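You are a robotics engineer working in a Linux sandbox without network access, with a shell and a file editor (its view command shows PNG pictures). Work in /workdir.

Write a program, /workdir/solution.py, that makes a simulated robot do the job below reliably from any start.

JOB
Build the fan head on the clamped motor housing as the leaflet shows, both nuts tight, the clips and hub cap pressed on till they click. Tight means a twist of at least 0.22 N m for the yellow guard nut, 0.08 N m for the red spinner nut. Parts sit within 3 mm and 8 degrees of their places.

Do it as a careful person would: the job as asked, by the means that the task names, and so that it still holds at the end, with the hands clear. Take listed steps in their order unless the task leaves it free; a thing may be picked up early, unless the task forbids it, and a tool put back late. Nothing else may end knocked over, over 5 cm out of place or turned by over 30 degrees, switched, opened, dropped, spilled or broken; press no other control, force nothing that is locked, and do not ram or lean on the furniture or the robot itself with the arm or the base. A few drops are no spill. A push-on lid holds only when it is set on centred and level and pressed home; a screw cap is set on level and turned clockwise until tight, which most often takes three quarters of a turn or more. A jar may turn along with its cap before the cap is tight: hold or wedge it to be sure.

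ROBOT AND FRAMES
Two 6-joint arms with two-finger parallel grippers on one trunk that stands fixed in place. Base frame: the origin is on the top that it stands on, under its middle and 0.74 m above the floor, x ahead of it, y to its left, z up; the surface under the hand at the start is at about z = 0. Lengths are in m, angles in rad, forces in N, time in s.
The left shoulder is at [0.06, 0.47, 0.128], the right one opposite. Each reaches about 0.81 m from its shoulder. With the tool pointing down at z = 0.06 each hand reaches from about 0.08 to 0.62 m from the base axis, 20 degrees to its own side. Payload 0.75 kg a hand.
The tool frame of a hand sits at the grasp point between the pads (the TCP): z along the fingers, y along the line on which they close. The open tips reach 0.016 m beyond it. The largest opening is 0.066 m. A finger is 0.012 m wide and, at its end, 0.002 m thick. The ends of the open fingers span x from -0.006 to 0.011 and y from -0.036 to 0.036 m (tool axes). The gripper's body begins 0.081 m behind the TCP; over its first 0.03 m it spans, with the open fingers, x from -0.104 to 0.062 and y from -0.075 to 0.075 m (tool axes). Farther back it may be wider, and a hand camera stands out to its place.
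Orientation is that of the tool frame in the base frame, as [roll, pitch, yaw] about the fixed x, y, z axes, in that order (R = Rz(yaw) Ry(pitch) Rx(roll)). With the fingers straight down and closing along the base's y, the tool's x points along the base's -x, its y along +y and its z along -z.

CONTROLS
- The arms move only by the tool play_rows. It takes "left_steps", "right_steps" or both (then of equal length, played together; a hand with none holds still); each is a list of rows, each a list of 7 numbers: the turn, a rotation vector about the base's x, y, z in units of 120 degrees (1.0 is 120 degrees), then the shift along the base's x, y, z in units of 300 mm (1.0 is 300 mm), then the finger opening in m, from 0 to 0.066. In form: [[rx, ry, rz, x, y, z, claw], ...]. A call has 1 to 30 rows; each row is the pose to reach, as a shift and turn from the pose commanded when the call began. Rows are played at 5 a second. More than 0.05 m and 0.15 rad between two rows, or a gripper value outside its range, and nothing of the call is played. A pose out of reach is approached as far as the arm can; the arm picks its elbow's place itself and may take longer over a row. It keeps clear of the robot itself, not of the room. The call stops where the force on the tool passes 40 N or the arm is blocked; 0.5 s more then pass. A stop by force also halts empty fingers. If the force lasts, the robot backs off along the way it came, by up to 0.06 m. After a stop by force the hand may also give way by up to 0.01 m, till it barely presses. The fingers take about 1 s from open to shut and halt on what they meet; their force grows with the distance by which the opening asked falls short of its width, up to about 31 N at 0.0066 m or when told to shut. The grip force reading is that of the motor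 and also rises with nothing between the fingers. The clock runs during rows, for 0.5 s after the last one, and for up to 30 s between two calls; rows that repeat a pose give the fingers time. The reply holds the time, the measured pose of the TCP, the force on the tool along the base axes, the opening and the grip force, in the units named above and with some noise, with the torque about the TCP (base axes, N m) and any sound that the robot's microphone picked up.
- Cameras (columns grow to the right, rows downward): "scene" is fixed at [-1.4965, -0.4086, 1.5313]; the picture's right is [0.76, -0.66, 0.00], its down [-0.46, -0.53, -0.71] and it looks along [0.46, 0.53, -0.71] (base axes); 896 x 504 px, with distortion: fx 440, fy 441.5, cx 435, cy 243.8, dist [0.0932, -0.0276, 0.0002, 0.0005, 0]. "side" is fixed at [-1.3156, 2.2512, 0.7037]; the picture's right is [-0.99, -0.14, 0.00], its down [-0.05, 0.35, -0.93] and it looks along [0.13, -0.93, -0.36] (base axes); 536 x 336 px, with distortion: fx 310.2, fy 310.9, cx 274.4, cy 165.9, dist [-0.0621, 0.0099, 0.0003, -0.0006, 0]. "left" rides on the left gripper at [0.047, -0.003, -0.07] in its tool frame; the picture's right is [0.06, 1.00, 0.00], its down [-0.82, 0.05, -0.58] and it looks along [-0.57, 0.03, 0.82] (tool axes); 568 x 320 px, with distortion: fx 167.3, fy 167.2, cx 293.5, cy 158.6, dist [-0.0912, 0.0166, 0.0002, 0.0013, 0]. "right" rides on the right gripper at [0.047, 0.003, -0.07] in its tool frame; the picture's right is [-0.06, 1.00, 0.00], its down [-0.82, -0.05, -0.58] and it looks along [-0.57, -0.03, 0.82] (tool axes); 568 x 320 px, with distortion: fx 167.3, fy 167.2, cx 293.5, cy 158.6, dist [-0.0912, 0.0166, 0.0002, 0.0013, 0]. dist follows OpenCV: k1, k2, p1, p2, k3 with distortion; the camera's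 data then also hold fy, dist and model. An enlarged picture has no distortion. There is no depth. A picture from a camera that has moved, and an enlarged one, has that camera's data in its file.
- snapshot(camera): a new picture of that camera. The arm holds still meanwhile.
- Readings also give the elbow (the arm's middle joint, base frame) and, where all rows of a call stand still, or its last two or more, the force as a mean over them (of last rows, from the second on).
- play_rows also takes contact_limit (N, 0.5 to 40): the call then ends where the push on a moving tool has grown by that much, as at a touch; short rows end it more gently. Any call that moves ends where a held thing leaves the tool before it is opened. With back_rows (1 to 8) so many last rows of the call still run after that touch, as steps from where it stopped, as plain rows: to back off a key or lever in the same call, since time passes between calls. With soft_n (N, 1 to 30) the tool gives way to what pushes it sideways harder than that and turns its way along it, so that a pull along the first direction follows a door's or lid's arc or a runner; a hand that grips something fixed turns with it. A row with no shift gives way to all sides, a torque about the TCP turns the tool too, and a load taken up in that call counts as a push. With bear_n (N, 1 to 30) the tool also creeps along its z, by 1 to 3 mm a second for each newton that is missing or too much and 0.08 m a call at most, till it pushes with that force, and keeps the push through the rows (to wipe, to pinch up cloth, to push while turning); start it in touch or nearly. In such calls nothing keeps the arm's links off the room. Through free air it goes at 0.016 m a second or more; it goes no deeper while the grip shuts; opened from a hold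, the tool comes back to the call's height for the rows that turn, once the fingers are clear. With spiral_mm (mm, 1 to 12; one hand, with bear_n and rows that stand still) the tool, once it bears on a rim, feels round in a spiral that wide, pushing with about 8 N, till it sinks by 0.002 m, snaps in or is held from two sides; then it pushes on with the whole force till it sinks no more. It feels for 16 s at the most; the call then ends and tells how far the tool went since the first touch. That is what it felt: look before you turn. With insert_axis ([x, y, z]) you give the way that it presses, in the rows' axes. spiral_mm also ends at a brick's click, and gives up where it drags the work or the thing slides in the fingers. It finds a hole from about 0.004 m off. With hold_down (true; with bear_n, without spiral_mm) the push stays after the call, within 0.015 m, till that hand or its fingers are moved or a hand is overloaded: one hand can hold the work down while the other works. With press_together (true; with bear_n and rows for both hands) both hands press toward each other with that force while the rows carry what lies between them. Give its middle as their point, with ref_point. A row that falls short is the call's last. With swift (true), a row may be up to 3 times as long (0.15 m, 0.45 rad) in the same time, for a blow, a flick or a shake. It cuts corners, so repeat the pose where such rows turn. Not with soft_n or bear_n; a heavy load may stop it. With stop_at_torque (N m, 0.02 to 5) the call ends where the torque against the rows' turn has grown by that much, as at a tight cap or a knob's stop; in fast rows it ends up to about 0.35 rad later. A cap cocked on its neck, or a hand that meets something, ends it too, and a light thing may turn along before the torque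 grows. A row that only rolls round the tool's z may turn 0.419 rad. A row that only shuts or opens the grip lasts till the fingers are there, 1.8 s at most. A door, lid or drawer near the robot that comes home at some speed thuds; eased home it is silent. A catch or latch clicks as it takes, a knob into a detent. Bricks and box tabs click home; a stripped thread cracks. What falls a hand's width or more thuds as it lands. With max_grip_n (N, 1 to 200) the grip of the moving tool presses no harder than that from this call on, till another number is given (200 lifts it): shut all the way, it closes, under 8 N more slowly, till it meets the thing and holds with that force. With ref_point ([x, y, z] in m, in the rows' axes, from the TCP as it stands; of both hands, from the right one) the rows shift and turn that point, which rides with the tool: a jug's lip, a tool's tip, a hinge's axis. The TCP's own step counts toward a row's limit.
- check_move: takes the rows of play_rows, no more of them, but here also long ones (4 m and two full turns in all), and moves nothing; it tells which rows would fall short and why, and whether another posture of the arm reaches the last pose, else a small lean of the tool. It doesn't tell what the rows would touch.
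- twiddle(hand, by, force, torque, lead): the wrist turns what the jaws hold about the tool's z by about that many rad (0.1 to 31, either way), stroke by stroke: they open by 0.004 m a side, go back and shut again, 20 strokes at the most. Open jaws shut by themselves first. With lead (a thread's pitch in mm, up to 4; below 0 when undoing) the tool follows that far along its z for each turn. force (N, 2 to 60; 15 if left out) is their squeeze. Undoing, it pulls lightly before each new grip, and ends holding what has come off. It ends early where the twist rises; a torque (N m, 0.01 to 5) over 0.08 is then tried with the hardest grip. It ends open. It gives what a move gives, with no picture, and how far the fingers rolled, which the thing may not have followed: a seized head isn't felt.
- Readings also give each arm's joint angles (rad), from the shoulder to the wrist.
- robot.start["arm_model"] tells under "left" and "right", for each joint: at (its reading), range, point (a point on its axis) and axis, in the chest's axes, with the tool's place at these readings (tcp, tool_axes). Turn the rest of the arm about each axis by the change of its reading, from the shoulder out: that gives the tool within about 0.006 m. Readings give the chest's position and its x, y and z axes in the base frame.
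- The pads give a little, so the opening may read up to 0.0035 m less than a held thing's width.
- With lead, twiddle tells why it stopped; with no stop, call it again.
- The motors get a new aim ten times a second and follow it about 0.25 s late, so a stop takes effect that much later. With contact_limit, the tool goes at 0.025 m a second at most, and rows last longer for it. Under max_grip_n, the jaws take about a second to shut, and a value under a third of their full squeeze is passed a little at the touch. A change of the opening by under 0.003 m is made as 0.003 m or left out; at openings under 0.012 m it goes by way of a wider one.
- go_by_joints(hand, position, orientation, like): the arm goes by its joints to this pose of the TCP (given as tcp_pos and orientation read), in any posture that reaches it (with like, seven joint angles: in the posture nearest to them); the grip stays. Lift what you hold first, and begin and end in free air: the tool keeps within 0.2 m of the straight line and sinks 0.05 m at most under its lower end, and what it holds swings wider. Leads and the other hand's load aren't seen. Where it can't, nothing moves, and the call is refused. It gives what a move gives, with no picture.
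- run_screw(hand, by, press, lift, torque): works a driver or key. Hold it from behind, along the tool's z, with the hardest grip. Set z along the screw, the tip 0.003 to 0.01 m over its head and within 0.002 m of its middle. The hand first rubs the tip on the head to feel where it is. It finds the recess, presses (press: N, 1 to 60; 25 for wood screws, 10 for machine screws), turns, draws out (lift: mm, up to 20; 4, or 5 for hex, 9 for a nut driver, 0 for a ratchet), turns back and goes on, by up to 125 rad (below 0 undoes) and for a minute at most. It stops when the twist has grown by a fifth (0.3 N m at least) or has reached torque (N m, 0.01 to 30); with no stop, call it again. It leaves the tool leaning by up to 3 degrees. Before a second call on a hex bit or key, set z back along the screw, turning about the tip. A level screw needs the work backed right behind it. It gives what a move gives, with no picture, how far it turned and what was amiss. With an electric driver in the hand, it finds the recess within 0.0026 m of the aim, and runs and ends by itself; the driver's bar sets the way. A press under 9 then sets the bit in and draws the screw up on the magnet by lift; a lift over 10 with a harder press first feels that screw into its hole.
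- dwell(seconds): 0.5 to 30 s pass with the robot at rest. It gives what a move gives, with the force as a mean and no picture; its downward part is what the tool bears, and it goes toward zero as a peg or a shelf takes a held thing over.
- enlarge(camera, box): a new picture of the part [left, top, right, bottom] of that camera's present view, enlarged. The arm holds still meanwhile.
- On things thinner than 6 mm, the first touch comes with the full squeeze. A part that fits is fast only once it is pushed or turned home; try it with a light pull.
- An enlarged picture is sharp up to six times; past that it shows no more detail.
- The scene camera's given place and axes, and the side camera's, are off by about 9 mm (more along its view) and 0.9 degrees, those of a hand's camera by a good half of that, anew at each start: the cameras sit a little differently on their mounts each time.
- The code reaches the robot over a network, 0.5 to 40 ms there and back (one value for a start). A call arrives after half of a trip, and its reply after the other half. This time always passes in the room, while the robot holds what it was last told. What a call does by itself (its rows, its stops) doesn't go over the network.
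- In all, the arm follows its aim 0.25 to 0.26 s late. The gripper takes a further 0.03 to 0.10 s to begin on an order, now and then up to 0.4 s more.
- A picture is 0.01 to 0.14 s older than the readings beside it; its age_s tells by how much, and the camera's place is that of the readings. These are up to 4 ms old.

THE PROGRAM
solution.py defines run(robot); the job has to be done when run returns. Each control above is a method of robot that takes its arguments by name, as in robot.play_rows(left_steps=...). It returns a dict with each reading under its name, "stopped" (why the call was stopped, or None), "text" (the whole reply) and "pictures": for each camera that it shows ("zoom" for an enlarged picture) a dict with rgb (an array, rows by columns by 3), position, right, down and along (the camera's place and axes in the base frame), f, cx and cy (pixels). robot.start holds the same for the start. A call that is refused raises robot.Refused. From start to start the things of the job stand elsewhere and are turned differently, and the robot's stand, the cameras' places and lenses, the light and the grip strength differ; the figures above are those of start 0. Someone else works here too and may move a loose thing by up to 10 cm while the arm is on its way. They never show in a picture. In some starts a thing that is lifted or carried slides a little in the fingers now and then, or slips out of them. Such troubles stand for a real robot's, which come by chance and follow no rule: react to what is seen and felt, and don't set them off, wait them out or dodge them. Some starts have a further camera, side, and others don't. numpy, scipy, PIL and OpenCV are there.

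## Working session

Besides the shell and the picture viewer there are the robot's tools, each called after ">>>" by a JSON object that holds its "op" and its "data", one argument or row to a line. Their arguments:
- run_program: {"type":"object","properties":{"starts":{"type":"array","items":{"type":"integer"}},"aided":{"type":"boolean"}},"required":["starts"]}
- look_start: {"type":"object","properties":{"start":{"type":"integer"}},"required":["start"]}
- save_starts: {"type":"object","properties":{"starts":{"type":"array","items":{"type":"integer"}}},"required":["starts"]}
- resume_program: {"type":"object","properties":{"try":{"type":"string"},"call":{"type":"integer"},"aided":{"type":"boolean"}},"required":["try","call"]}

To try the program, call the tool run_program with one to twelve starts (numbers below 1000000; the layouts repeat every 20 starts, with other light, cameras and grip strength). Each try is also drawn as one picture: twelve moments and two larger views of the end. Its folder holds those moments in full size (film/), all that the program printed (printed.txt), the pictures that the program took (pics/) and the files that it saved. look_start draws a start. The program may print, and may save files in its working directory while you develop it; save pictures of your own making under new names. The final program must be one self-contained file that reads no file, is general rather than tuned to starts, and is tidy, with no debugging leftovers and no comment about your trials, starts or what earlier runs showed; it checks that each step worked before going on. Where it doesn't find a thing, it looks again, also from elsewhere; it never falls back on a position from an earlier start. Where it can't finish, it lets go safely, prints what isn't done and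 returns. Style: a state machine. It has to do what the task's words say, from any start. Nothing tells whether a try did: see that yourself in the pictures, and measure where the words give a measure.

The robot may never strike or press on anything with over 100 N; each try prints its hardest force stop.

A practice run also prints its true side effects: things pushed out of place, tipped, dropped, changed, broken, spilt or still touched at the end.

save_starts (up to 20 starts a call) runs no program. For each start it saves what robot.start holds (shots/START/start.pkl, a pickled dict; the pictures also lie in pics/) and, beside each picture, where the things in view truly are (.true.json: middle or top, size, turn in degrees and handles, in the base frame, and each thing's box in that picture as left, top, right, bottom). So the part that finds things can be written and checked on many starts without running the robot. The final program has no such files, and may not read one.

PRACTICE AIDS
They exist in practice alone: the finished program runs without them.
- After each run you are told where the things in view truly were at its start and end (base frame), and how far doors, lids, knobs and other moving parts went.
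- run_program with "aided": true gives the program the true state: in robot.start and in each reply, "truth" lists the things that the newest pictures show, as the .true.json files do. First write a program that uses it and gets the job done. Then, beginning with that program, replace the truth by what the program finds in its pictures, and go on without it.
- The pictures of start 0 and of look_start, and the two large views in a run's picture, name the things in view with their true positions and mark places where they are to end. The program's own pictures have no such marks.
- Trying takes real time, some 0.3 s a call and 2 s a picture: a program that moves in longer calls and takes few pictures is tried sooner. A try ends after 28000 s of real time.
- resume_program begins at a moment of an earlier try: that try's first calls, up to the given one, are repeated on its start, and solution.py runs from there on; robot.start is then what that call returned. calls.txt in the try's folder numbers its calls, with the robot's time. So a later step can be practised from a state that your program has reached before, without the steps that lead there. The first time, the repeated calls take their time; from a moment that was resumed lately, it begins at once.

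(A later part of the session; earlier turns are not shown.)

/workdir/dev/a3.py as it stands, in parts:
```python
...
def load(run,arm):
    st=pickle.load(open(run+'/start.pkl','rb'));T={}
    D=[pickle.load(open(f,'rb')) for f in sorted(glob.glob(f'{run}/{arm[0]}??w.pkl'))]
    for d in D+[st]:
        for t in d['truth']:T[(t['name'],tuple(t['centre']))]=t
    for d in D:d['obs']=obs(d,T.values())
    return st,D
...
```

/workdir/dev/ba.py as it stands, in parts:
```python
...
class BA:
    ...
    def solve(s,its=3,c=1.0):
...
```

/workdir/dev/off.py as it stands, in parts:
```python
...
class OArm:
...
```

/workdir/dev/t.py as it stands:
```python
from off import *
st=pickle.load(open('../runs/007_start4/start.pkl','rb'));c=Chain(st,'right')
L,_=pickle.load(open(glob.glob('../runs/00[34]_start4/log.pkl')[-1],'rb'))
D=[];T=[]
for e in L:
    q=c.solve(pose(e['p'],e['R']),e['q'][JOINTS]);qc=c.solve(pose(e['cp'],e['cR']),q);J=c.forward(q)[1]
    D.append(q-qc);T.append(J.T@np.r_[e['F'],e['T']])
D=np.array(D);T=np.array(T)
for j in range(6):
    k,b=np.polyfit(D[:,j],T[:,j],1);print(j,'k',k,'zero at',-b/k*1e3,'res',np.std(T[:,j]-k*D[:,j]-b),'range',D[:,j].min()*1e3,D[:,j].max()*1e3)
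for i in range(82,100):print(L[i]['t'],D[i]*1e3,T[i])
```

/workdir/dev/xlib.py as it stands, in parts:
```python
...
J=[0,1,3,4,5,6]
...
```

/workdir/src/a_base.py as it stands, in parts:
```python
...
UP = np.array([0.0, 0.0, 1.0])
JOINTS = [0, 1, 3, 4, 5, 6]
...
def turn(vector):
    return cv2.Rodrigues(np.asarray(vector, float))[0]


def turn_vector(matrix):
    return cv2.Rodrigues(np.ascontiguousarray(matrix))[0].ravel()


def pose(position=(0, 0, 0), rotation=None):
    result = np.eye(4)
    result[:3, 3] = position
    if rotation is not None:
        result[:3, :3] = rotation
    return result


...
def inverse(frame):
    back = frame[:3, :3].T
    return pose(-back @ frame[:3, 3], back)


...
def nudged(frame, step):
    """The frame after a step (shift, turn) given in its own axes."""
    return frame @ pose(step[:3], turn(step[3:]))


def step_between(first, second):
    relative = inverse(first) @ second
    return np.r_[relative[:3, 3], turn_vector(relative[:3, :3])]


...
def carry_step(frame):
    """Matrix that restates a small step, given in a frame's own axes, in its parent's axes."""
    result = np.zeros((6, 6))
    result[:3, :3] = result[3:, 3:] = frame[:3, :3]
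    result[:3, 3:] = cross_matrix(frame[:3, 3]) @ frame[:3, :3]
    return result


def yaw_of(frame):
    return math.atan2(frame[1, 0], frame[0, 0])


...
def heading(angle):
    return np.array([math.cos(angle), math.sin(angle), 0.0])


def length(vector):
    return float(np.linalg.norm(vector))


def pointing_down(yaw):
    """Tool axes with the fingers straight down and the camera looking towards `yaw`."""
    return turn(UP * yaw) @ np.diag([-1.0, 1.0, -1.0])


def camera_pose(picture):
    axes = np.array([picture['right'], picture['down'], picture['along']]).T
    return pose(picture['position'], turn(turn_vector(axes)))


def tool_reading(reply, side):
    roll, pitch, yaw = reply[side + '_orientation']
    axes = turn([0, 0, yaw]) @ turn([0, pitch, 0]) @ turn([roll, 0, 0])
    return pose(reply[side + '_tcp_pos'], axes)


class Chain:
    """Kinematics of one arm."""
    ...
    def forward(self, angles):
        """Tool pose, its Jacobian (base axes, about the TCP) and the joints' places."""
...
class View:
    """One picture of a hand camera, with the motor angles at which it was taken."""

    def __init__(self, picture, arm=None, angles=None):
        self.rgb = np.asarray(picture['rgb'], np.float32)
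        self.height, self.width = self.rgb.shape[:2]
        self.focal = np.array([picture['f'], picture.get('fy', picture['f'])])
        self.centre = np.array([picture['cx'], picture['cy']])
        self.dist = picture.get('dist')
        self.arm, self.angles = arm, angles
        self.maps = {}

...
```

```bash
cd /workdir; cat >> dev/t.py <<'E'
print('----')
F=np.array([e['F'] for e in L]);Tq=np.array([e['T'] for e in L])
for name in('pinv','full','arm3'):
    A=[]
    for e,d in zip(L,D):
        q=c.solve(pose(e['p'],e['R']),e['q'][JOINTS]);J=c.forward(q)[1]
        M=np.linalg.pinv(J[:3].T) if name=='pinv' else np.linalg.inv(J.T)[:3] if name=='full' else np.c_[np.linalg.inv(J[:3,:3].T),np.zeros((3,3))]
        A.append(np.c_[M*d,np.eye(3)])
    A=np.vstack(A);x,*_=np.linalg.lstsq(A,F.ravel(),rcond=None);print(name,x,np.std(A@x-F.ravel()))
for i in range(82,92):print(F[i],Tq[i])
E
cd dev; python3 t.py | sed -n '/----/,$p'
```

```text
----
pinv [     64.79     103.97     698.64     -26.74     323.32 -125559.23       6.58      11.77       4.39] 3.337915834831747
full [ 55.78 104.93 112.82 -85.67 -33.36  11.14   1.87   4.36   2.74] 2.5879425012937705
arm3 [ 70.36  60.24 233.78   0.    -0.    -0.     3.89   7.44   0.63] 3.8061508637568457
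[ 0.2 -0.8 -4.7] [ 0.21 -0.09  0.  ]
[-0.3  0.2 -4.8] [ 0.25 -0.1  -0.03]
[0.9 2.7 0.2] [ 0.05 -0.09  0.  ]
[ -8.  -13.9  -5. ] [ 0.25 -0.08  0.04]
[ -8.3 -13.2  -4.9] [ 0.25 -0.08  0.03]
[10.  15.4  4. ] [-0.26  0.07 -0.05]
[ 8.5 14.1  2.1] [-0.18  0.17 -0.01]
[ 8.1 14.2  2.4] [-0.14  0.19  0.01]
[ -8.7 -12.3  -4.9] [ 0.15 -0.19 -0.01]
[-6.1 -9.9 -1.1] [-0.24  0.09 -0.01]
```

```bash
cd /workdir; cat > src/d_world.py <<'E'

# ---------------------------------------------------------------- what is known about arms and things

class Unknown:
    """A few numbers that the pictures are to tell, with how far off they may be at first."""

    def __init__(self, sigma):
        self.sigma = np.array(sigma, float)
        self.value = np.zeros(len(sigma))
        self.index = None


class Thing(Unknown):
    """A shape that rests somewhere near the frame `anchor`."""

    def __init__(self, shape, anchor, shift=0.02, spin=0.2, rise=0.0002, tilt=0.001):
        super().__init__([shift, shift, rise, tilt, tilt, spin if shape.period else 1e-5])
        self.shape, self.anchor = shape, anchor

    @property
    def frame(self):
        return nudged(self.anchor, self.value)

    @property
    def position(self):
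        return self.frame[:3, 3]

    def pin_down(self):
        self.anchor, self.value = self.frame, np.zeros(6)
        self.sigma[:] = 1e-5


class Calibration(Unknown):
    """How an arm truly differs from its readings: joint offsets, camera mount, and the stand of its foot."""

    def __init__(self, start, side):
        super().__init__([0.025, 0.01, 0.01, 0.07, 0.045, 0.07] + [0.003, 0.003, 0.007, 0.005, 0.005, 0.005]
                         + [0.005, 0.005, 0.004, 0.006, 0.006])
        self.chain = Chain(start, side)
        self.drawn_mount = inverse(tool_reading(start, side)) @ camera_pose(start['pictures'][side])

    @property
    def mount(self):
        return nudged(self.drawn_mount, self.value[6:12])

    @property
    def stand(self):
        return nudged(pose(self.chain.shoulder), np.r_[self.value[12:], 0]) @ pose(-self.chain.shoulder)

    def tool(self, angles):
        return self.stand @ self.chain.forward(angles + self.value[:6])[0]

    def angles_for(self, tool, near):
        angles = self.chain.solve(inverse(self.stand) @ tool, near + self.value[:6])
        return None if angles is None else angles - self.value[:6]

    def camera(self, angles):
        """The camera's pose, and how it moves in its own axes with each of the unknowns."""
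        tool, jacobian, _ = self.chain.forward(angles + self.value[:6])
        mount = self.mount
        camera = self.stand @ tool @ mount
        back = tool[:3, :3].T
        joints = carry_step(inverse(mount)) @ np.vstack([back @ jacobian[:3], back @ jacobian[3:]])
        stand = carry_step(inverse(camera) @ pose(self.chain.shoulder))[:, :5]
        return camera, np.hstack([joints, np.eye(6), stand])


class World:
    """Weighs all sightings together to place the things and to calibrate the arms."""
    VIEW_NOISE = np.diag([0.00015] * 3 + [0.0006] * 3) ** 2
    SHAPE_NOISE = np.diag([0.0001] * 3 + [0.003] * 3) ** 2

    def __init__(self):
        self.unknowns, self.records = [], []
        self.covariance = np.zeros((0, 0))

    def admit(self, unknown):
        known, more = len(self.covariance), len(unknown.sigma)
        unknown.index = np.arange(known, known + more)
        self.unknowns.append(unknown)
        self.covariance = np.pad(self.covariance, (0, more))
        self.covariance[unknown.index, unknown.index] = unknown.sigma ** 2
        return unknown

    def doubt(self, unknown):
        return np.sqrt(self.covariance[unknown.index, unknown.index])

    def linearise(self, calibration, angles, thing):
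        """The thing's frame in the camera's axes (the tool's, if there is no thing), its slopes and its noise."""
        if thing is None:
            frame = inverse(calibration.mount)
            return frame, -carry_step(calibration.mount), calibration.index[6:12], self.SHAPE_NOISE * 0.25
        camera, slopes = calibration.camera(angles)
        frame = inverse(camera) @ thing.frame
        carry = carry_step(inverse(frame))
        return (frame, np.hstack([-carry @ slopes, np.eye(6)]), np.r_[calibration.index, thing.index],
                carry @ self.VIEW_NOISE @ carry.T + self.SHAPE_NOISE)

    def expect(self, view, thing):
        """Where the view should show the thing, and how uncertain that is."""
        frame, slopes, index, noise = self.linearise(view.calibration, view.angles, thing)
        return frame, slopes @ self.covariance[np.ix_(index, index)] @ slopes.T + noise

    def record(self, sighting, thing):
        view = sighting.view
        noise = self.linearise(view.calibration, view.angles, thing)[3]
        soften = np.linalg.inv(np.eye(6) + sighting.information @ noise)
        self.records.append((view.calibration, view.angles, thing, sighting.frame,
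                             soften @ sighting.information, soften @ sighting.pull))

    def solve(self):
        sigma = np.concatenate([unknown.sigma for unknown in self.unknowns])
        for attempt in range(6):
            hessian = np.diag(sigma ** -2.0)
            gradient = -np.concatenate([unknown.value for unknown in self.unknowns]) / sigma ** 2
            for calibration, angles, thing, seen, information, pull in self.records:
                frame, slopes, index, _ = self.linearise(calibration, angles, thing)
                miss = step_between(frame, seen)
                weight = 1 / (1 + miss @ information @ miss / 40) if attempt else 1.0
                hessian[np.ix_(index, index)] += weight * slopes.T @ information @ slopes
                gradient[index] += weight * slopes.T @ (information @ miss + pull)
            self.covariance = np.linalg.inv(hessian * sigma * sigma[:, None]) * sigma * sigma[:, None]
            step = self.covariance @ gradient
            for unknown in self.unknowns:
                unknown.value += step[unknown.index]
            if attempt and np.abs(step).max() < 0.002:
                break
E
cat > src/e_arm.py <<'E'

# ---------------------------------------------------------------- moving an arm

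class Trouble(Exception):
    """A step did not go as it should."""


def tool_pose(position, facing, lean=0.0):
    """The fingers point down, or lean out by `lean` the way that the camera is facing."""
    return pose(position, pointing_down(facing) @ turn([0, -lean, 0]))


def raised(frame, height):
    return pose(UP * height) @ frame


class Arm:
    """One arm: moves the true tool to true poses in spite of soft, sticking joints."""
    OPEN = 0.066
    STIFFNESS = np.array([60.0, 200.0, 170.0, 20.0, 37.0, 10.0])    # N m per rad

    def __init__(self, robot, side, world):
        self.robot, self.side = robot, side
        self.outward = 1 if side == 'left' else -1
        self.calibration = world.admit(Calibration(robot.start, side))
        self.chain = self.calibration.chain
        self.lens = View(robot.start['pictures'][side])
        self.note(robot.start)
        self.commanded = tool_reading(robot.start, side)
        self.opening = self.OPEN
        # Per joint: how far it rests beyond its command, and how far friction keeps it behind.
        self.slack = np.array([[0, 0.004], [0.006, 0.022], [0.007, 0.012], [0, 0.005], [0, 0.008], [0, 0.008]], float)
        self.slack_doubt = np.array([np.diag([0.005, 0.3 * band]) ** 2 for band in self.slack[:, 1]])

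    def note(self, reply):
        rough = np.array(reply[self.side + '_joint angles'])[JOINTS]
        exact = self.chain.solve(tool_reading(reply, self.side), rough)
        self.angles = rough if exact is None or np.abs(exact - rough).max() > 0.01 else exact
        self.width = reply[self.side + '_grip_width']
        self.force = np.array(reply[self.side + '_contact_force'])
        self.reply = reply

    @property
    def tool(self):
        return self.calibration.tool(self.angles)

    def polar(self, tool):
        """A tool pose as distance, bearing and height from the shoulder, roll and tilt."""
        x, y = tool[:2, 3] - self.chain.shoulder[:2]
        bearing = math.atan2(y, x)
        axes = turn(-UP * bearing) @ tool[:3, :3]
        tilt = np.cross(-UP, axes[:, 2])
        tilt *= math.asin(min(1.0, length(tilt))) / max(length(tilt), 1e-9)
        roll = yaw_of(turn(-tilt) @ axes @ pointing_down(0).T)
        return np.array([math.hypot(x, y), bearing, tool[2, 3], roll, tilt[0], tilt[1]])

    def from_polar(self, values):
        distance, bearing, height, roll = values[:4]
        position = self.chain.shoulder * [1, 1, 0] + heading(bearing) * distance + UP * height
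        return pose(position, turn(UP * bearing) @ turn([values[4], values[5], 0]) @ pointing_down(roll))

    def between(self, first, second, stride=0.03):
        """Poses from `first` (left out) to `second`, swept round the shoulder."""
        start, change = self.polar(first), self.polar(second) - self.polar(first)
        way = max(length(change[:3] * [1, start[0], 1]), 0.3 * (abs(change[1] + change[3]) + length(change[4:])))
        count = max(1, math.ceil(way / stride))
        return [self.from_polar(start + change * i / count) for i in range(1, count + 1)]

    def play(self, commands, opening, **options):
        """Plays commanded joint angles as rows; tells whether the robot played them to the end."""
        poses, last = [], self.commanded
        for command in commands:
            tool = self.chain.forward(command)[0]
            shift, spin = tool[:3, 3] - last[:3, 3], turn_vector(tool[:3, :3] @ last[:3, :3].T)
            parts = max(1, math.ceil(max(length(shift) / 0.048, length(spin) / 0.145)))
            poses += [pose(last[:3, 3] + shift * i / parts, turn(spin * i / parts) @ last[:3, :3]) for i in range(1, parts + 1)]
            last = tool
        while poses:
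            count = min(len(poses), 20 if 30 < len(poses) < 40 else 30)
            batch, poses, origin = poses[:count], poses[count:], self.commanded
            rows = [[*(turn_vector(tool[:3, :3] @ origin[:3, :3].T) / (2 * math.pi / 3)),
                     *((tool[:3, 3] - origin[:3, 3]) / 0.3), opening] for tool in batch]
            reply = self.robot.play_rows(**{self.side + '_steps': np.array(rows).tolist()}, **options)
            self.note(reply)
            self.commanded, self.opening = batch[-1], opening
            if reply['stopped']:
                self.lose_command()
                return False
        return True

    def lose_command(self):
        self.commanded = tool_reading(self.reply, self.side)
        self.slack_doubt[:, 0, 0] += 0.004 ** 2

    def follow(self, tools, opening=None, push=None, learn=True, rest=2):
        """Moves through true tool poses, leading each joint by its friction; `push` is a force to end with."""
        path = [self.angles]
        for tool in tools:
            path.append(self.calibration.angles_for(tool, path[-1]))
            if path[-1] is None:
                raise Trouble(f'the {self.side} arm cannot reach a place on its way')
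        path = np.array(path)
        sag, band = self.slack.T
        ways = np.clip(np.diff(path, axis=0) * len(tools) / 0.0004, -1, 1)
        commands = [path[0] - sag + band * ways[0]] + list(path[1:] - sag + band * ways)
        if push is not None:
            commands[-1] = commands[-1] + self.chain.forward(path[-1])[1][:3].T @ push / self.STIFFNESS
        commands += [commands[-1]] * rest + [path[-1] - sag]
        done = self.play(commands, self.opening if opening is None else opening)
        if done and learn:
            self.learn(ways[-1], self.angles - path[-1], np.abs(path[-1] - path[0]).max())
        return done

    def learn(self, ways, misses, travel):
        """Refines each joint's sag and friction from how far it ended off its aim."""
        for joint, (way, miss) in enumerate(zip(ways, misses)):
            doubt = self.slack_doubt[joint]
            doubt += np.diag([0.0004 + 0.005 * min(travel, 0.6), 0.0003]) ** 2
            if abs(way) == 1:
                slope = np.array([1, -way])
                gain = doubt @ slope / (slope @ doubt @ slope + 0.0006 ** 2)
                self.slack[joint] += gain * np.clip(miss, -0.02, 0.02)
                doubt -= np.outer(gain, slope @ doubt)

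    def miss(self, tool):
        """How far the hand is from a pose; a turn counts by what it does 0.1 m away."""
        step = step_between(tool, self.tool)
        return max(length(step[:3]), 0.1 * length(step[3:]))

    def settle(self, tool, within=0.0005):
        for _ in range(8):
            if self.miss(tool) < within:
                break
            self.follow(self.between(self.tool, tool, 0.004))

    def picture(self, box=None):
        if box is None:
            picture = self.robot.snapshot(camera=self.side)['pictures'][self.side]
        else:
            picture = self.robot.enlarge(camera=self.side, box=[float(edge) for edge in box])['pictures']['zoom']
        exact = self.chain.solve(camera_pose(picture) @ inverse(self.calibration.drawn_mount), self.angles)
        return View(picture, self.calibration, self.angles if exact is None else exact, self.width)
E
python3 - <<'E'
s=open('src/a_base.py').read()
s=s.replace("def __init__(self, picture, arm=None, angles=None):","def __init__(self, picture, calibration=None, angles=None, opening=None):").replace("self.arm, self.angles = arm, angles","self.calibration, self.angles, self.opening = calibration, angles, opening")
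open('src/a_base.py','w').write(s)
E
cat > dev/e6.py <<'E'

import pickle
np.set_printoptions(precision=2,suppress=True,linewidth=170)
def log(*a): print(*a,file=open('log.txt','a'))
def run(robot):
    W=World();L=Arm(robot,'left',W);R=Arm(robot,'right',W);rng=np.random.default_rng(0)
    def go(A,T,stride=.03):
        A.follow(A.between(A.tool,T,stride));out=[]
        for i in range(7):
            out.append(A.miss(T)*1e3)
            if i==0:e=(A.angles-A.calibration.angles_for(T,A.angles))*1e3
            if out[-1]<.3:break
            A.follow(A.between(A.tool,T,.004))
        log(A.side,np.array(out),'first',e,'t',A.reply['time'])
    go(R,tool_pose((.3,-.4,.2),0))
    for i in range(6):
        p=np.array([.3,.1,.17])+rng.uniform(-1,1,3)*[.08,.08,.03];y=-1+rng.uniform(-1,1)
        go(L,tool_pose(p,y));go(L,tool_pose(p-[0,0,.02],y),.005);go(L,tool_pose(p-[0,0,.02]+rng.normal(size=3)*.002,y),.004)
        log((L.slack.T*1e3).round(1).tolist())
    T=L.tool;L.note(robot.dwell(seconds=10));log('creep',step_between(T,L.tool)*1e3)
    # stiffness: press shut fingers on the table
    T=tool_pose((.25,.40,.12),-.3);go(L,T);L.follow([T],opening=0);T=raised(T,-.08);go(L,T);D=[]
    for dz in np.arange(.005,.07,.005):
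        q=L.calibration.angles_for(raised(T,-dz),L.angles);c=q-L.slack[:,0]
        L.play([c]*3,0);qc=L.chain.solve(L.commanded,L.angles)
        D.append((L.angles,qc,np.array(L.reply.get('left_mean force',L.force)),L.reply['left_wrist_torque']));log(dz,L.tool[:3,3]*1e3,(L.angles-qc)*1e3,L.force,L.reply['stopped'])
        if L.reply['stopped']:break
    pickle.dump((D,robot.start),open('press.pkl','wb'));log(L.reply['text'])
    go(L,raised(T,.1))
E
cat src/*.py dev/e6.py > solution.py
```

```text
(no output)
```

>>> {"op": "run_program", "data": {
  "starts": [4,0]
}}

```text
start 4: the program ran to its end; ended at 309 s after 177 calls; force stops 1, the hardest at 51 N; side effects: none; picture: runs/008_start4/film.png
truly, at the start (base frame, m): fan motor middle [0.462, -0.025, 0.039], turned 42.0 degrees; grey rear guard middle [0.214, 0.227, 0.022], turned -33.0 degrees; teal rotor middle [0.541, 0.232, 0.01], turned 170.0 degrees; white front guard middle [0.218, -0.223, 0.026], turned -162.0 degrees; yellow guard nut middle [0.436, 0.392, 0.007], turned -71.0 degrees; red spinner nut middle [0.448, -0.292, 0.008], turned 6.0 degrees; teal hub cap middle [0.489, -0.399, 0.007], turned 29.0 degrees; blue guard clip middle [0.298, -0.055, 0.007], turned 24.0 degrees; blue guard clip middle [0.416, 0.08, 0.007], turned -32.0 degrees; blue guard clip middle [0.36, -0.385, 0.007], turned -150.0 degrees; leaflet middle [0.634, -0.09, 0.133], turned -90.0 degrees
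truly, at the end (base frame, m): fan motor middle [0.462, -0.025, 0.039], turned 42.0 degrees; grey rear guard middle [0.214, 0.227, 0.022], turned -33.0 degrees; teal rotor middle [0.541, 0.232, 0.01], turned 170.0 degrees; white front guard middle [0.218, -0.223, 0.026], turned -162.0 degrees; yellow guard nut middle [0.436, 0.392, 0.007], turned -71.0 degrees; red spinner nut middle [0.448, -0.292, 0.008], turned 6.0 degrees; teal hub cap middle [0.489, -0.399, 0.007], turned 29.0 degrees; blue guard clip middle [0.298, -0.055, 0.007], turned 24.0 degrees; blue guard clip middle [0.416, 0.08, 0.007], turned -32.0 degrees; blue guard clip middle [0.36, -0.385, 0.007], turned -150.0 degrees

start 0: the program ran to its end; ended at 298 s after 176 calls; force stops 1, the hardest at 48 N; side effects: none; picture: runs/008_start0/film.png
truly, at the start (base frame, m): fan motor middle [0.172, 0.04, 0.039], turned -120.0 degrees; grey rear guard middle [0.197, 0.201, 0.022], turned -83.0 degrees; teal rotor middle [0.411, 0.19, 0.01], turned -17.0 degrees; white front guard middle [0.16, -0.195, 0.026], turned -71.0 degrees; yellow guard nut middle [0.415, 0.37, 0.007], turned -16.0 degrees; red spinner nut middle [0.337, -0.046, 0.008], turned 29.0 degrees; teal hub cap middle [0.432, -0.279, 0.007], turned 96.0 degrees; blue guard clip middle [0.391, -0.005, 0.007], turned -27.0 degrees; blue guard clip middle [0.453, -0.337, 0.007], turned -107.0 degrees; blue guard clip middle [0.349, -0.168, 0.007], turned -59.0 degrees; blue guard clip middle [0.432, -0.156, 0.007], turned -179.0 degrees; leaflet middle [0.584, -0.14, 0.133], turned -90.0 degrees
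truly, at the end (base frame, m): fan motor middle [0.172, 0.04, 0.039], turned -120.0 degrees; grey rear guard middle [0.197, 0.201, 0.022], turned -83.0 degrees; teal rotor middle [0.411, 0.19, 0.01], turned -17.0 degrees; white front guard middle [0.16, -0.195, 0.026], turned -71.0 degrees; yellow guard nut middle [0.415, 0.37, 0.007], turned -16.0 degrees; red spinner nut middle [0.337, -0.046, 0.008], turned 29.0 degrees; teal hub cap middle [0.432, -0.279, 0.007], turned 96.0 degrees; blue guard clip middle [0.391, -0.005, 0.007], turned -27.0 degrees; blue guard clip middle [0.453, -0.337, 0.007], turned -107.0 degrees; blue guard clip middle [0.349, -0.168, 0.007], turned -59.0 degrees; blue guard clip middle [0.432, -0.156, 0.007], turned -179.0 degrees; leaflet middle [0.584, -0.14, 0.133], turned -90.0 degrees
```

```bash
cd /workdir; cat runs/008_start4/log.txt | cut -c1-220; head -20 runs/008_start0/log.txt | cut -c1-220
```

```text
right [6.73 2.13 3.9  3.66 1.19 2.81 1.  ] first [-12.03 -11.11 -13.02  13.84   7.92 -17.91] t 14.7
left [3.48 3.88 1.81 5.02 0.55 2.89 1.32] first [ -6.45  12.59 -19.54  17.69  36.76 -11.42] t 31.9
left [1.13 1.27 0.94 0.99 1.77 1.67 0.78] first [ 0.22 -3.08  5.9   2.59 -2.66  5.15] t 44.9
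left [0.97 0.99 2.86 1.3  1.31 2.77 2.33] first [-0.47  4.   -3.58 -0.64  5.64  5.98] t 57.3
[[-8.4, 20.0, -18.3, 21.2, 36.5, -9.6], [0.5, 19.8, 3.8, 0.6, 2.1, 1.6]]
left [3.24 3.04 1.32 0.64 1.5  0.81 0.71] first [  5.46 -16.11  21.75 -13.95 -34.66   9.13] t 73.2
left [0.57 0.49 0.62 1.06 0.99 1.76 1.02] first [-0.56 -0.34  1.54 -0.7  -3.11 -0.82] t 86.7
left [3.34 2.47 1.88 4.22 2.06 1.57 1.37] first [-1.45 -8.3   3.57 -0.7   2.81 -2.73] t 99.6
[[-2.2, 2.0, 9.8, 7.9, 0.8, -2.6], [1.5, 21.3, 5.5, 1.3, 4.2, 1.7]]
left [0.99 1.54 0.9  0.66 0.98 3.24 2.78] first [-2.89  4.78 -7.45  7.15  9.16  0.58] t 113.0
left [1.85 1.26 0.71 0.61 1.09 0.8  0.81] first [ 1.34  2.93 -0.29 -0.75 -4.58  3.79] t 126.3
left [1.04 2.43 2.32 2.66 1.62 1.18 0.26] first [ 0.67 -0.4  -2.22  0.67  3.57  1.19] t 137.9
[[-7.3, 8.0, 5.0, 17.3, 5.1, -7.1], [2.4, 20.6, 3.2, 1.4, 0.2, 0.0]]
left [8.   3.   4.64 1.51 0.48 1.33 1.27] first [  0.28  -9.65 -13.47  -2.45   3.94  -4.81] t 151.8
left [0.94 0.63 0.62 0.54 0.26] first [ 0.41 -2.62  0.5  -2.5  -0.23 -1.45] t 160.3
left [1.85 0.46 0.47 0.24] first [ 1.39  4.95 -0.8   1.06  0.78  2.8 ] t 166.4
[[-4.7, -2.7, 2.1, 12.7, 6.5, -6.5], [2.8, 17.2, 6.2, 2.2, 3.6, 1.2]]
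left [1.67 1.56 0.52 0.88 1.02 1.29 0.68] first [ -4.76  10.56 -11.39   8.53  15.22  -4.61] t 179.8
left [1.07 1.23 2.16 1.04 1.4  0.79 1.3 ] first [ 1.56 -0.52 -2.23 -1.19  4.47  0.27] t 192.9
left [0.55 0.47 0.59 0.49 0.67 1.12 1.2 ] first [-0.85  1.01  0.32  1.53 -0.83 -0.48] t 205.4
[[-8.6, 8.0, -5.0, 19.9, 19.0, -12.1], [1.1, 17.6, 8.2, -0.2, 0.3, 2.4]]
left [2.8  1.19 0.68 2.46 1.4  1.15 1.45] first [ 11.33  -6.36   7.85 -22.86 -17.72  13.85] t 220.3
left [2.44 1.71 1.42 1.13 0.76 0.37 0.86] first [0.07 1.   5.22 0.65 1.26 1.3 ] t 233.7
left [2.04 1.44 2.03 0.9  1.36 1.74 0.83] first [ 1.47 -4.91  5.05 -2.17  2.73  0.99] t 246.2
[[1.5, -1.9, 7.6, -0.0, -1.9, 0.4], [1.8, 17.2, 6.9, 1.8, 1.0, 2.0]]
creep [ 0.49  0.64  0.3  -0.   -0.   -2.  ]
left [9.5  2.28 2.02 0.84 1.21 1.58 0.47] first [-15.31 -27.35 -13.33  16.03  30.15 -20.99] t 272.2
left [3.92 1.1  0.73 0.65 1.98 1.03 0.65] first [  2.18 -16.74   6.37   7.23  10.1   -6.  ] t 286.5
0.005 [253.9 398.8  39. ] [-25.4  -46.93  -2.57  24.78  30.7  -38.73] [ 1.1 -0.7  5.6] None
0.01 [253.7 399.2  34. ] [-29.04 -47.2   -2.49  27.81  32.78 -46.43] [ 1.3 -1.5  5.8] None
0.015 [252.9 399.1  29.5] [-27.07 -53.08   0.54  27.62  33.62 -42.39] [1.8 1.3 5.7] None
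0.02 [252.2 398.7  24.6] [-24.16 -54.27   1.09  27.83  36.26 -41.69] [2.  0.6 6.8] None
0.025 [252.7 398.4  19.4] [-23.5  -53.4    1.18  27.75  33.29 -41.04] [1.6 0.5 6.2] None
0.030000000000000002 [253.2 398.   15.5] [-22.53 -55.68  -2.01  27.83  38.76 -41.17] [ 2.2  1.5 16.9] None
0.034999999999999996 [252.8 397.2  15.7] [0. 0. 0. 0. 0. 0.] [ 0.3 -0.7  3.7] stopped in row 3 (left hand): the force on the tool passed its limit at 51 N (the readings are from after the stop); the commanded pose is now
time: 294.4
left_tcp_pos: [0.2528, 0.3972, 0.0157]
left_orientation: [-3.136, 0.025, 2.847]
left_contact_force: [0.3, -0.7, 3.7]
left_mean force: [-5.84, 4.06, 37.31]
left_wrist_torque: [-0.07, -0.05, 0.07]
left_grip_width: 0.0
left_gripper_force: 0.2
left_joint angles: [0.358, -0.209, 0.0, 2.597, 0.005, 0.731, 0.058]
left_elbow: [0.0559, 0.4712, 0.4341]
right_tcp_pos: [0.2999, -0.4007, 0.2008]
right_orientation: [3.138, 0.009, 3.141]
right_contact_force: [-0.2, -0.6, 0.3]
right_mean force: [-0.49, -0.15, 0.19]
right_wrist_torque: [0.0, 0.0, -0.01]
right_grip_width: 0.0659
right_gripper_force: 0.1
right_joint angles: [0.281, -0.361, 0.0, 2.03, 0.002, 1.466, 0.279]
right_elbow: [0.011, -0.4842, 0.43]
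left joints allow a turn about the tool's z of: [3.142, -2.967]
chest position: [-0.0001, -0.0001, 0.128]
chest axes: [[1.0, 0.0, 0.0001], [0.0, 1.0, 0.0001], [-0.0001, -0.0001, 1.0]]
stops so far: 1, the hardest at 51 N
stopped in row 3 (left hand): the force on the tool passed its limit at 51 N (the readings are from after the stop); the commanded pose is now the measured one
left [12.25  6.35  2.28  0.65  1.82  1.06  1.95] first [ 22.25  42.83   1.74 -26.64 -40.39  36.98] t 308.5
right [10.12  4.17  2.79  1.31  1.74  2.27  3.78] first [-19.07 -18.3  -16.12   5.23  13.31 -17.98] t 14.4
left [2.78 3.64 2.1  0.89 3.51 3.98 2.54] first [ -7.24   9.21 -15.52  15.42  29.21 -12.13] t 31.0
left [1.02 0.53 1.02 1.17 4.27 0.48 0.6 ] first [ 3.1   0.16  0.61 -2.58 -0.94  1.86] t 44.1
left [0.21] first [-0.49  1.08 -1.54  0.92  1.77  0.73] t 45.6
[[-7.0, 20.2, -16.4, 22.4, 32.2, -11.3], [3.2, 18.5, 4.4, 2.6, 3.2, 2.7]]
left [2.98 3.28 1.6  1.28 0.59 1.21 1.85] first [  4.5  -20.44  26.88 -12.38 -32.91  10.17] t 61.3
left [2.77 1.84 1.99 1.27 0.86 1.11 1.19] first [-0.65  0.89  7.35 -2.04 -4.66 -3.83] t 73.9
left [0.98 0.67 1.   0.71 0.38 1.95 2.35] first [-1.13  0.38 -3.69  1.4   4.8   0.52] t 86.2
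[[-2.5, 0.0, 10.6, 7.5, -1.3, -3.0], [2.1, 17.3, 6.9, 2.4, 2.8, 1.0]]
left [3.33 2.69 2.63 2.37 1.78 2.82 2.22] first [-7.59 -2.13 -3.79  7.78  7.38 -2.05] t 99.2
left [2.74 3.26 0.9  2.37 0.78 1.13 2.06] first [-1.22  3.07  3.81  1.74 -5.    1.34] t 112.2
left [0.88 1.99 1.34 2.06 1.83 0.89 1.2 ] first [-0.92  0.86 -2.68 -1.59  1.92  1.48] t 124.2
[[-4.8, 5.9, 10.2, 15.7, -0.2, -4.7], [2.6, 19.1, 4.3, 0.2, -0.1, 1.3]]
left [7.58 2.31 0.37 1.64 1.57 1.06 1.01] first [ -0.79 -17.05  -2.65  -0.28   7.18  -5.14] t 137.5
left [1.5  1.01 1.46 1.01 0.6  0.65 1.46] first [-1.51  1.82  1.47  2.58  3.25 -6.4 ] t 150.3
left [1.1  0.5  0.51 1.04 0.52 0.54 0.54] first [-1.22  0.56  2.97  1.86 -3.06 -6.98] t 162.3
[[-5.2, -4.4, 4.6, 13.8, 4.9, -8.2], [3.1, 14.9, 5.1, 0.6, 1.1, 4.5]]
left [1.57 1.31 2.57 1.62 0.63 0.83 1.25] first [-3.79  5.92 -4.59  6.98 11.46 -1.58] t 175.3
left [2.   0.87 0.99 1.72 0.97 0.4  0.55] first [ 1.95  3.88 -4.7   1.32 -1.91  0.35] t 188.1
left [0.81 0.46 1.65 0.98 0.43 0.43 1.06] first [ 1.01  2.3  -2.26 -1.53 -0.53  1.77] t 200.2
```

```bash
cd /workdir; cat > dev/t.py <<'E'
from off import *
st=pickle.load(open('../runs/006_start4/start.pkl','rb'))
for side in('left','right'):
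    A=OArm(st,side);E=[];Q=[]
    for f in sorted(glob.glob(f'../runs/006_start4/{side[0]}_*w.pkl')):
        d=pickle.load(open(f,'rb'));C=camera_pose(d['pic']);T=pose(d['p'],d['R']);Tq=A.chain.forward(d['q'][JOINTS])[0]
        E.append(np.r_[step_between(C@inverse(A.mount),T),step_between(C@inverse(A.mount),Tq),step_between(T,Tq)]*1e3)
    E=np.array(E);print(side,'cam->tcp, cam->fk, tcp->fk\n',E.mean(0),'\n',E.std(0))
print({k:v for k,v in d['pic'].items() if k!='rgb'})
E
cd dev; python3 t.py
```

```text
left cam->tcp, cam->fk, tcp->fk
 [ 0.51  0.37 -0.18  0.22 -0.05 -0.25  0.63  0.46 -0.14  0.17 -0.18 -0.65  0.12  0.1   0.04 -0.05 -0.13 -0.4 ] 
 [0.31 0.41 0.14 0.79 0.72 0.61 0.34 0.5  0.34 1.03 0.75 0.84 0.2  0.33 0.31 0.89 1.13 1.03]
right cam->tcp, cam->fk, tcp->fk
 [-0.29  0.11 -0.44 -0.7   0.6  -1.04 -0.17  0.09 -0.48 -0.66  0.73 -1.43  0.12 -0.02 -0.04  0.04  0.13 -0.39] 
 [0.15 0.2  0.13 0.68 0.72 0.67 0.16 0.31 0.24 0.62 0.79 1.03 0.24 0.24 0.26 0.94 0.88 1.14]
{'position': array([ 0.42, -0.39,  0.13]), 'right': array([-0.96,  0.3 ,  0.02]), 'down': array([0.25, 0.77, 0.58]), 'along': array([ 0.16,  0.56, -0.81]), 'f': 167.3, 'cx': 293.5, 'cy': 158.6, 'fy': 167.2, 'dist': array([-0.09,  0.02,  0.  ,  0.  ,  0.  ]), 'model': 'radial', 'age_s': 0.095}
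```

```bash
cd /workdir; cat > dev/t.py <<'E'
from off import *
st=pickle.load(open('../runs/007_start4/start.pkl','rb'));c=Chain(st,'right')
L,_=pickle.load(open(glob.glob('../runs/00[34]_start4/log.pkl')[-1],'rb'))
q0=None
for i,e in enumerate(L[:83]):
    q=e['q'][JOINTS];qc=c.solve(pose(e['cp'],e['cR']),q)
    if q0 is None:q0=qc
    if i<18 or 32<=i<50 or i>72:print(i,e['t'],((qc-q0)*1e3).round(1),((q-q0)*1e3).round(0))
E
cd dev; python3 t.py
```

```text
0 4.9 [0. 0. 0. 0. 0. 0.] [ -5. -11.  14.  12.   0.  -4.]
1 5.6 [-1.8  2.2 -3.4 -0.   1.2 -1.8] [ -5. -11.  10.  12.   0.  -5.]
2 6.3 [-3.5  4.3 -6.6 -0.   2.3 -3.5] [ -5. -11.  10.  12.   0.  -5.]
3 7.1 [ -5.3   6.6 -10.3  -0.    3.7  -5.3] [ -9. -11.   8.  12.   0.  -9.]
4 7.8 [ -7.    8.8 -13.7  -0.    5.   -7. ] [-11.  -7.   7.  12.   0. -11.]
5 8.6 [ -8.8  11.  -17.2  -0.    6.3  -8.8] [-11.  -7.   5.  12.   2. -11.]
6 9.3 [-10.5  13.2 -20.7  -0.    7.5 -10.5] [-14.  -4.   1.  12.   2. -14.]
7 10.1 [-12.3  15.5 -24.3  -0.    8.8 -12.3] [-16.  -0.  -7.  12.   5. -16.]
8 10.8 [-10.5  13.2 -20.7  -0.    7.5 -10.5] [-16.  -0.  -7.  12.   5. -16.]
9 11.5 [ -8.8  11.  -17.2  -0.    6.3  -8.8] [-16.  -0.  -7.  12.   5. -16.]
10 12.3 [ -7.    8.8 -13.7  -0.    5.   -7. ] [-16.  -0.  -7.  12.   5. -16.]
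11 13.0 [ -5.3   6.6 -10.3  -0.    3.7  -5.3] [-14.  -0.  -7.  12.   5. -16.]
12 13.8 [-3.5  4.4 -6.8 -0.   2.5 -3.5] [-14.  -0.  -4.  12.   5. -14.]
13 14.5 [-1.8  2.2 -3.4 -0.   1.2 -1.8] [-11.  -0.  -2.  12.   4. -12.]
14 15.2 [ 0. -0.  0. -0. -0.  0.] [-11.  -0.   5.  12.   0. -12.]
15 16.0 [ 1.8 -2.2  3.4  0.  -1.2  1.8] [-9. -0.  7. 12.  0. -9.]
16 16.7 [ 3.   1.1 -1.7  0.   0.6  3. ] [-5. -0.  7. 12. -2. -7.]
17 17.5 [ 4.1  4.3 -6.8  0.   2.5  4.1] [-5. -0.  7. 12. -2. -5.]
32 28.6 [ 1.8 -2.2  0.1  0.   2.1  1.8] [-2. 10. 10. 12.  0. -0.]
33 29.3 [ 1.8 -2.2 -3.2  0.   5.4  1.8] [-2. 10. 10. 12.  0. -0.]
34 30.1 [ 1.8 -2.2 -6.5  0.   8.7  1.8] [-2. 10. 10. 12.  2. -0.]
35 30.8 [ 1.8 -2.2 -9.8  0.  12.1  1.8] [-2. 10. 10. 12.  5. -0.]
36 31.6 [  1.8  -2.2 -13.2   0.   15.4   1.8] [-2. 10.  8. 12.  9. -0.]
37 32.3 [  1.8  -2.2 -16.6   0.   18.8   1.8] [-2. 10.  5. 12. 14. -0.]
38 33.0 [  1.8  -2.1 -20.    0.   22.1   1.8] [-2.  9.  3. 12. 14. -0.]
39 33.8 [  1.8  -2.1 -23.4   0.   25.5   1.8] [-2.  9. -2. 12. 19. -0.]
40 34.5 [  1.8  -2.1 -20.    0.   22.1   1.8] [-2.  9. -2. 12. 19. -0.]
41 35.3 [  1.8  -2.2 -16.6   0.   18.8   1.8] [-2.  9. -4. 12. 19. -0.]
42 36.0 [  1.8  -2.2 -13.2   0.   15.4   1.8] [-2.  9. -4. 12. 16. -0.]
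43 36.8 [ 1.8 -2.2 -9.8  0.  12.1  1.8] [-2.  9. -2. 12. 14. -0.]
44 37.5 [ 1.8 -2.2 -6.5  0.   8.7  1.8] [-2.  9. -2. 12. 11. -2.]
45 38.2 [ 1.8 -2.2 -3.2  0.   5.4  1.8] [-2.  9. -2. 12. 11. -2.]
46 39.0 [ 1.8 -2.2  0.1  0.   2.1  1.8] [-2.  7.  7. 12.  4. -2.]
47 39.7 [ 1.8 -2.2  3.4  0.  -1.2  1.8] [-2.  7.  8. 12.  2. -2.]
48 40.5 [ -0.6  -8.6  13.5   5.6 -13.2  -0.7] [-4.  7. 10. 14. -3. -2.]
49 41.4 [ -3.  -15.   23.5  11.2 -25.1  -3.3] [ -7.   7.  29.  23. -21.  -4.]
73 59.5 [  1.8  -2.2   3.4  -0.   -1.2 -38.2] [ -7.   7.  12.  17.   0. -49.]
74 60.3 [  1.8  -2.2   3.4  -0.   -1.2 -28.2] [ -4.   7.  12.  12.   0. -39.]
75 61.0 [  1.8  -2.2   3.4  -0.   -1.2 -18.2] [ -4.   7.  12.  12.   0. -30.]
76 61.8 [ 1.8 -2.2  3.4 -0.  -1.2 -8.2] [ -4.   7.  12.  12.   0. -21.]
77 62.5 [ 1.8 -2.2  3.4  0.  -1.2  1.8] [-4.  7. 12. 14.  0. -7.]
78 63.8 [ 1.8 -2.2  3.4  0.  -1.2  1.8] [-4.  7. 12. 14. -2. -7.]
79 65.2 [ 1.8 -2.2  3.4  0.  -1.2  1.8] [-4.  7. 12. 14. -2. -7.]
80 66.5 [ 1.8 -2.2  3.4  0.  -1.2  1.8] [-4.  7. 12. 14. -2. -7.]
81 67.9 [ 1.8 -2.2  3.4  0.  -1.2  1.8] [-4.  5. 12. 14. -2. -7.]
82 68.6 [  3.8 -16.2  -0.3 -15.4   1.  -10.7] [-4.  5. 12. -0.  0. -9.]
```

```bash
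cd /workdir; cat > dev/e7.py <<'E'

import pickle
def run(robot):
    W=World();L=Arm(robot,'left',W);R=Arm(robot,'right',W);rng=np.random.default_rng(0);D=[]
    for A in(L,R):A.commanded=pose(A.commanded[:3,3],pointing_down(0))
    def q_of(A,T):return A.chain.solve(T,A.angles)
    def play(A,cs,tag):
        A.play(cs,.066);D.append(dict(side=A.side,tag=tag,cs=np.array(cs),q=A.angles,t=A.reply['time'],F=A.force,stop=A.reply['stopped']))
    def go(A,T,hold=2):
        play(A,[q_of(A,t) for t in A.between(A.commanded,T)]+[q_of(A,T)]*hold,'big')
    go(R,tool_pose((.3,-.4,.2),0))
    for i in range(24):
        r=rng.uniform(.22,.52);b=rng.uniform(-1.2,0);go(L,tool_pose((.06+r*math.cos(b),.47+r*math.sin(b),rng.uniform(.14,.2)),b+rng.uniform(-1.5,1.5)))
        if i%3==0:
            for k in range(2):play(L,[D[-1]['cs'][-1]],'hold')
    T=tool_pose((.3,.05,.14),-1);go(L,T);q0=q_of(L,T);band=np.array([.004,.022,.012,.005,.008,.008]);sag=np.array([0,.004,.004,0,0,0])
    for i in range(70):
        way=np.where(rng.normal(size=6)*.006+q0-L.angles>0,1,-1);mid=L.angles-sag
        play(L,[mid+way*(band*rng.uniform(.3,1.2,6)+rng.uniform(0,.005,6))]*3,'pulse')
        play(L,[L.angles-sag],'relax')
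    c=D[-1]['cs'][-1]
    for j,n in((0,14),(2,22)):
        for s in(1,-1):
            for i in range(n):c=c+np.eye(6)[j]*s*(.0006 if j==0 else .0015);play(L,[c],'stair')
    pickle.dump((D,robot.start),open('id.pkl','wb'))
E
cat src/*.py dev/e7.py > solution.py
```

```text
(no output)
```

>>> {"op": "run_program", "data": {
  "starts": [4]
}}

```text
start 4: the program ran to its end; ended at 290 s after 255 calls; force stops 0; side effects: none; picture: runs/009_start4/film.png
truly, at the start (base frame, m): fan motor middle [0.462, -0.025, 0.039], turned 42.0 degrees; grey rear guard middle [0.214, 0.227, 0.022], turned -33.0 degrees; teal rotor middle [0.541, 0.232, 0.01], turned 170.0 degrees; white front guard middle [0.218, -0.223, 0.026], turned -162.0 degrees; yellow guard nut middle [0.436, 0.392, 0.007], turned -71.0 degrees; red spinner nut middle [0.448, -0.292, 0.008], turned 6.0 degrees; teal hub cap middle [0.489, -0.399, 0.007], turned 29.0 degrees; blue guard clip middle [0.298, -0.055, 0.007], turned 24.0 degrees; blue guard clip middle [0.416, 0.08, 0.007], turned -32.0 degrees; blue guard clip middle [0.36, -0.385, 0.007], turned -150.0 degrees; leaflet middle [0.634, -0.09, 0.133], turned -90.0 degrees
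truly, at the end (base frame, m): fan motor middle [0.462, -0.025, 0.039], turned 42.0 degrees; grey rear guard middle [0.214, 0.227, 0.022], turned -33.0 degrees; teal rotor middle [0.541, 0.232, 0.01], turned 170.0 degrees; white front guard middle [0.218, -0.223, 0.026], turned -162.0 degrees; yellow guard nut middle [0.436, 0.392, 0.007], turned -71.0 degrees; red spinner nut middle [0.448, -0.292, 0.008], turned 6.0 degrees; teal hub cap middle [0.489, -0.399, 0.007], turned 29.0 degrees; blue guard clip middle [0.298, -0.055, 0.007], turned 24.0 degrees; blue guard clip middle [0.416, 0.08, 0.007], turned -32.0 degrees; blue guard clip middle [0.36, -0.385, 0.007], turned -150.0 degrees
```

```bash
cd /workdir; cat > dev/t.py <<'E'
from off import *
import matplotlib;matplotlib.use('Agg');import matplotlib.pyplot as P
E
python3 -c "import matplotlib" ; cat > dev/t.py <<'E'
from off import *
D,st=pickle.load(open('../runs/009_start4/id.pkl','rb'));D=D[1:];c=Chain(st,'left')
np.set_printoptions(precision=1)
for i,d in enumerate(D):
    if d['tag'] in('big','hold'):
        cs=d['cs'];dq=cs[-3]-cs[max(0,len(cs)-4)] if len(cs)>3 else np.zeros(6)
        print(d['tag'],''.join('+' if x>0 else '-' if x<0 else ' ' for x in dq),(d['q']-cs[-1])*1e3,d['q'].round(1),d['stop'] or '')
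S=[d for d in D if d['tag']=='stair']
print(np.array([d['q'][0]-S[0]['cs'][0][0] for d in S[:28]])*1e3)
print(np.array([d['q'][2]-S[0]['cs'][0][2] for d in S[28:]])*1e3)
E
cd dev; python3 t.py
```

```text
big --+--- [  1.   29.6 -23.5   5.3  37.1  -3. ] [ 0.9  0.2  1.6  0.   1.4 -1.5] 
hold        [  0.7  29.5 -23.6   5.2  37.4  -3.4] [ 0.9  0.2  1.6  0.   1.4 -1.5] 
hold        [  0.5  29.2 -23.5   5.2  37.6  -3.5] [ 0.9  0.2  1.6  0.   1.4 -1.5] 
big -+-+++ [  2.  -13.5   9.7   1.9   8.6  -9.3] [0.1 0.4 1.2 0.  1.5 0.7] 
big --+--- [ -4.9  34.2 -33.    7.2  42.   -5.5] [ 0.1  0.1  1.6  0.   1.5 -1.5] 
big ++-+++ [ -2.9   3.1 -13.6   6.5  27.3  -4.5] [ 1.2  0.4  1.1  0.   1.6 -1. ] 
hold        [ -3.5   2.6 -13.1   8.2  26.2  -5. ] [ 1.2  0.4  1.1  0.   1.6 -1. ] 
hold        [ -3.3   3.4 -15.    8.2  27.4  -4.8] [ 1.2  0.4  1.1  0.   1.6 -1. ] 
big -+++-+ [ -0.8  -1.5 -22.    5.2  29.9  -7.4] [ 0.5  0.4  1.2  0.   1.5 -0.2] 
big +-++++ [-14.6   6.7 -22.6   7.   22.6 -18.8] [ 1.  -0.4  2.1  0.   1.4  0.4] 
big -+-+++ [ 3.9 -9.3  2.3 -5.4 17.  -2.2] [ 0.7  0.1  1.5 -0.   1.5  1.4] 
hold        [ 1.6 -9.8  2.7 -2.1 15.5 -2.6] [ 0.7  0.1  1.5 -0.   1.5  1.4] 
hold        [ 1.6 -9.4  1.7 -2.1 16.  -2.6] [ 0.7  0.1  1.5 -0.   1.5  1.4] 
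big -+---- [-3.  -4.3 -8.8  7.9 28.6 -4.4] [ 0.4  0.2  1.4  0.   1.5 -0.3] 
big --+-+- [ -6.4  12.2 -23.5   8.9  33.8 -10. ] [ 0.3 -0.3  2.1  0.   1.4 -0.6] 
big -+-+++ [ -7.2  -1.5 -11.3   8.   25.4 -12.2] [ 0.1  0.   1.6  0.   1.5 -0.4] 
hold        [ -7.3  -0.9 -12.7   8.   26.2 -12.3] [ 0.1  0.   1.6  0.   1.5 -0.4] 
hold        [ -7.4  -0.3 -14.1   8.   27.  -12.3] [ 0.1  0.   1.6  0.   1.5 -0.4] 
big ++---- [ -8.7 -14.6   2.7   8.6  29.   -6.3] [ 0.8  0.1  1.6  0.   1.5 -0.5] 
big --++-+ [ -2.5  15.3 -15.2   2.6  22.5  -8.5] [ 0.1 -0.   1.9  0.   1.3  0.4] 
big +-+-+- [-14.6  16.  -32.3   7.3  36.6 -13.2] [ 0.2 -0.3  2.   0.   1.5 -0.8] 
hold        [-14.5  15.4 -31.4   7.4  36.3 -13.1] [ 0.2 -0.4  2.   0.   1.5 -0.8] 
hold        [-14.3  14.8 -30.6   7.4  36.1 -13. ] [ 0.2 -0.4  2.   0.   1.5 -0.8] 
big ++--+- [ -2.9   1.6 -11.2   7.   31.7   1.3] [ 1.1  0.4  1.2  0.   1.6 -1. ] 
big --+--- [ -2.4  24.9 -26.6   4.3  42.4  -1.5] [ 0.2  0.   1.8  0.   1.4 -1.3] 
big +-++-+ [ -5.5  18.1 -17.    8.2  25.8 -13.4] [ 1.  -0.   1.9  0.   1.3  0.2] 
hold        [ -5.6  18.6 -16.9   8.6  27.2 -13.7] [ 1.  -0.   1.9  0.   1.3  0.2] 
hold        [ -5.5  18.2 -16.1   8.6  26.7 -13.6] [ 1.  -0.   1.9  0.   1.3  0.2] 
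big --++++ [  1.9  11.  -16.7  -3.2  26.1  -0.5] [ 0.4 -0.1  2.  -0.   1.3  1.3] 
big ++--+- [  1.  -11.8  -7.   -3.8  24.6   4.2] [ 1.1 -0.1  1.8 -0.   1.4  1.3] 
big -+---- [-0.2 -8.2 -5.1  5.8 26.9 -1. ] [ 0.1 -0.   1.8  0.   1.4 -0.2] 
hold        [-0.2 -7.6 -6.1  5.8 27.4 -1. ] [ 0.1 -0.   1.8  0.   1.4 -0.2] 
hold        [-0.3 -7.1 -7.4  5.8 28.1 -1. ] [ 0.1 -0.   1.8  0.   1.4 -0.2] 
big -+-+++ [ -5.2  -6.6  -2.5   7.1  20.2 -17.3] [ 0.   0.2  1.5  0.   1.5 -0.1] 
big ++-+-+ [ -1.7 -11.5  10.4   2.5  13.4  -3.6] [0.6 0.3 1.4 0.  1.5 0.9] 
big --++-+ [  5.3  17.5 -17.4  -2.3  25.9  -3.4] [ 0.3 -0.   1.7 -0.   1.4  1.3] 
hold        [  5.1  17.1 -16.9  -2.3  25.8  -3.6] [ 0.3 -0.   1.8 -0.   1.4  1.3] 
hold        [  4.9  16.7 -16.1  -2.3  25.4  -3.7] [ 0.3 -0.   1.8 -0.   1.4  1.3] 
big +-++++ [ -2.4  13.6 -22.   -2.1  19.7 -11.2] [ 0.3 -0.3  2.  -0.   1.5  1.4] 
big --+-+- [ -3.   12.9 -25.6  -1.6  20.1  -6.3] [ 0.2 -0.4  2.1 -0.   1.5  1.4] 
big ++--+- [ -2.8 -10.5  10.3   6.1   8.9   2. ] [1.  0.4 1.2 0.  1.5 0.1] 
[-1.2 -0.6 -0.6 -0.6  0.5  0.6  1.3  1.3  2.3  2.6  2.6  2.8  2.9  4.4  4.4  4.5  4.7  4.6  4.6  4.8  4.8  4.7  4.5  4.2  4.1  3.4  3.8  3.7]
[12.1 11.8 12.4 12.4 13.7 21.5 22.3 22.8 23.6 23.4 24.3 28.2 30.1 29.3 34.9 35.4 36.2 37.2 41.1 40.4 41.  42.4 42.9 43.7 43.7 43.4 42.9 42.9 40.3 39.8 39.1 37.8 37.1
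 36.  34.3 33.  33.5 31.6 30.3 24.6 23.6 21.5 20.7 16.9]Traceback (most recent call last):
  File "<string>", line 1, in <module>
    import matplotlib
ModuleNotFoundError: No module named 'matplotlib'
```

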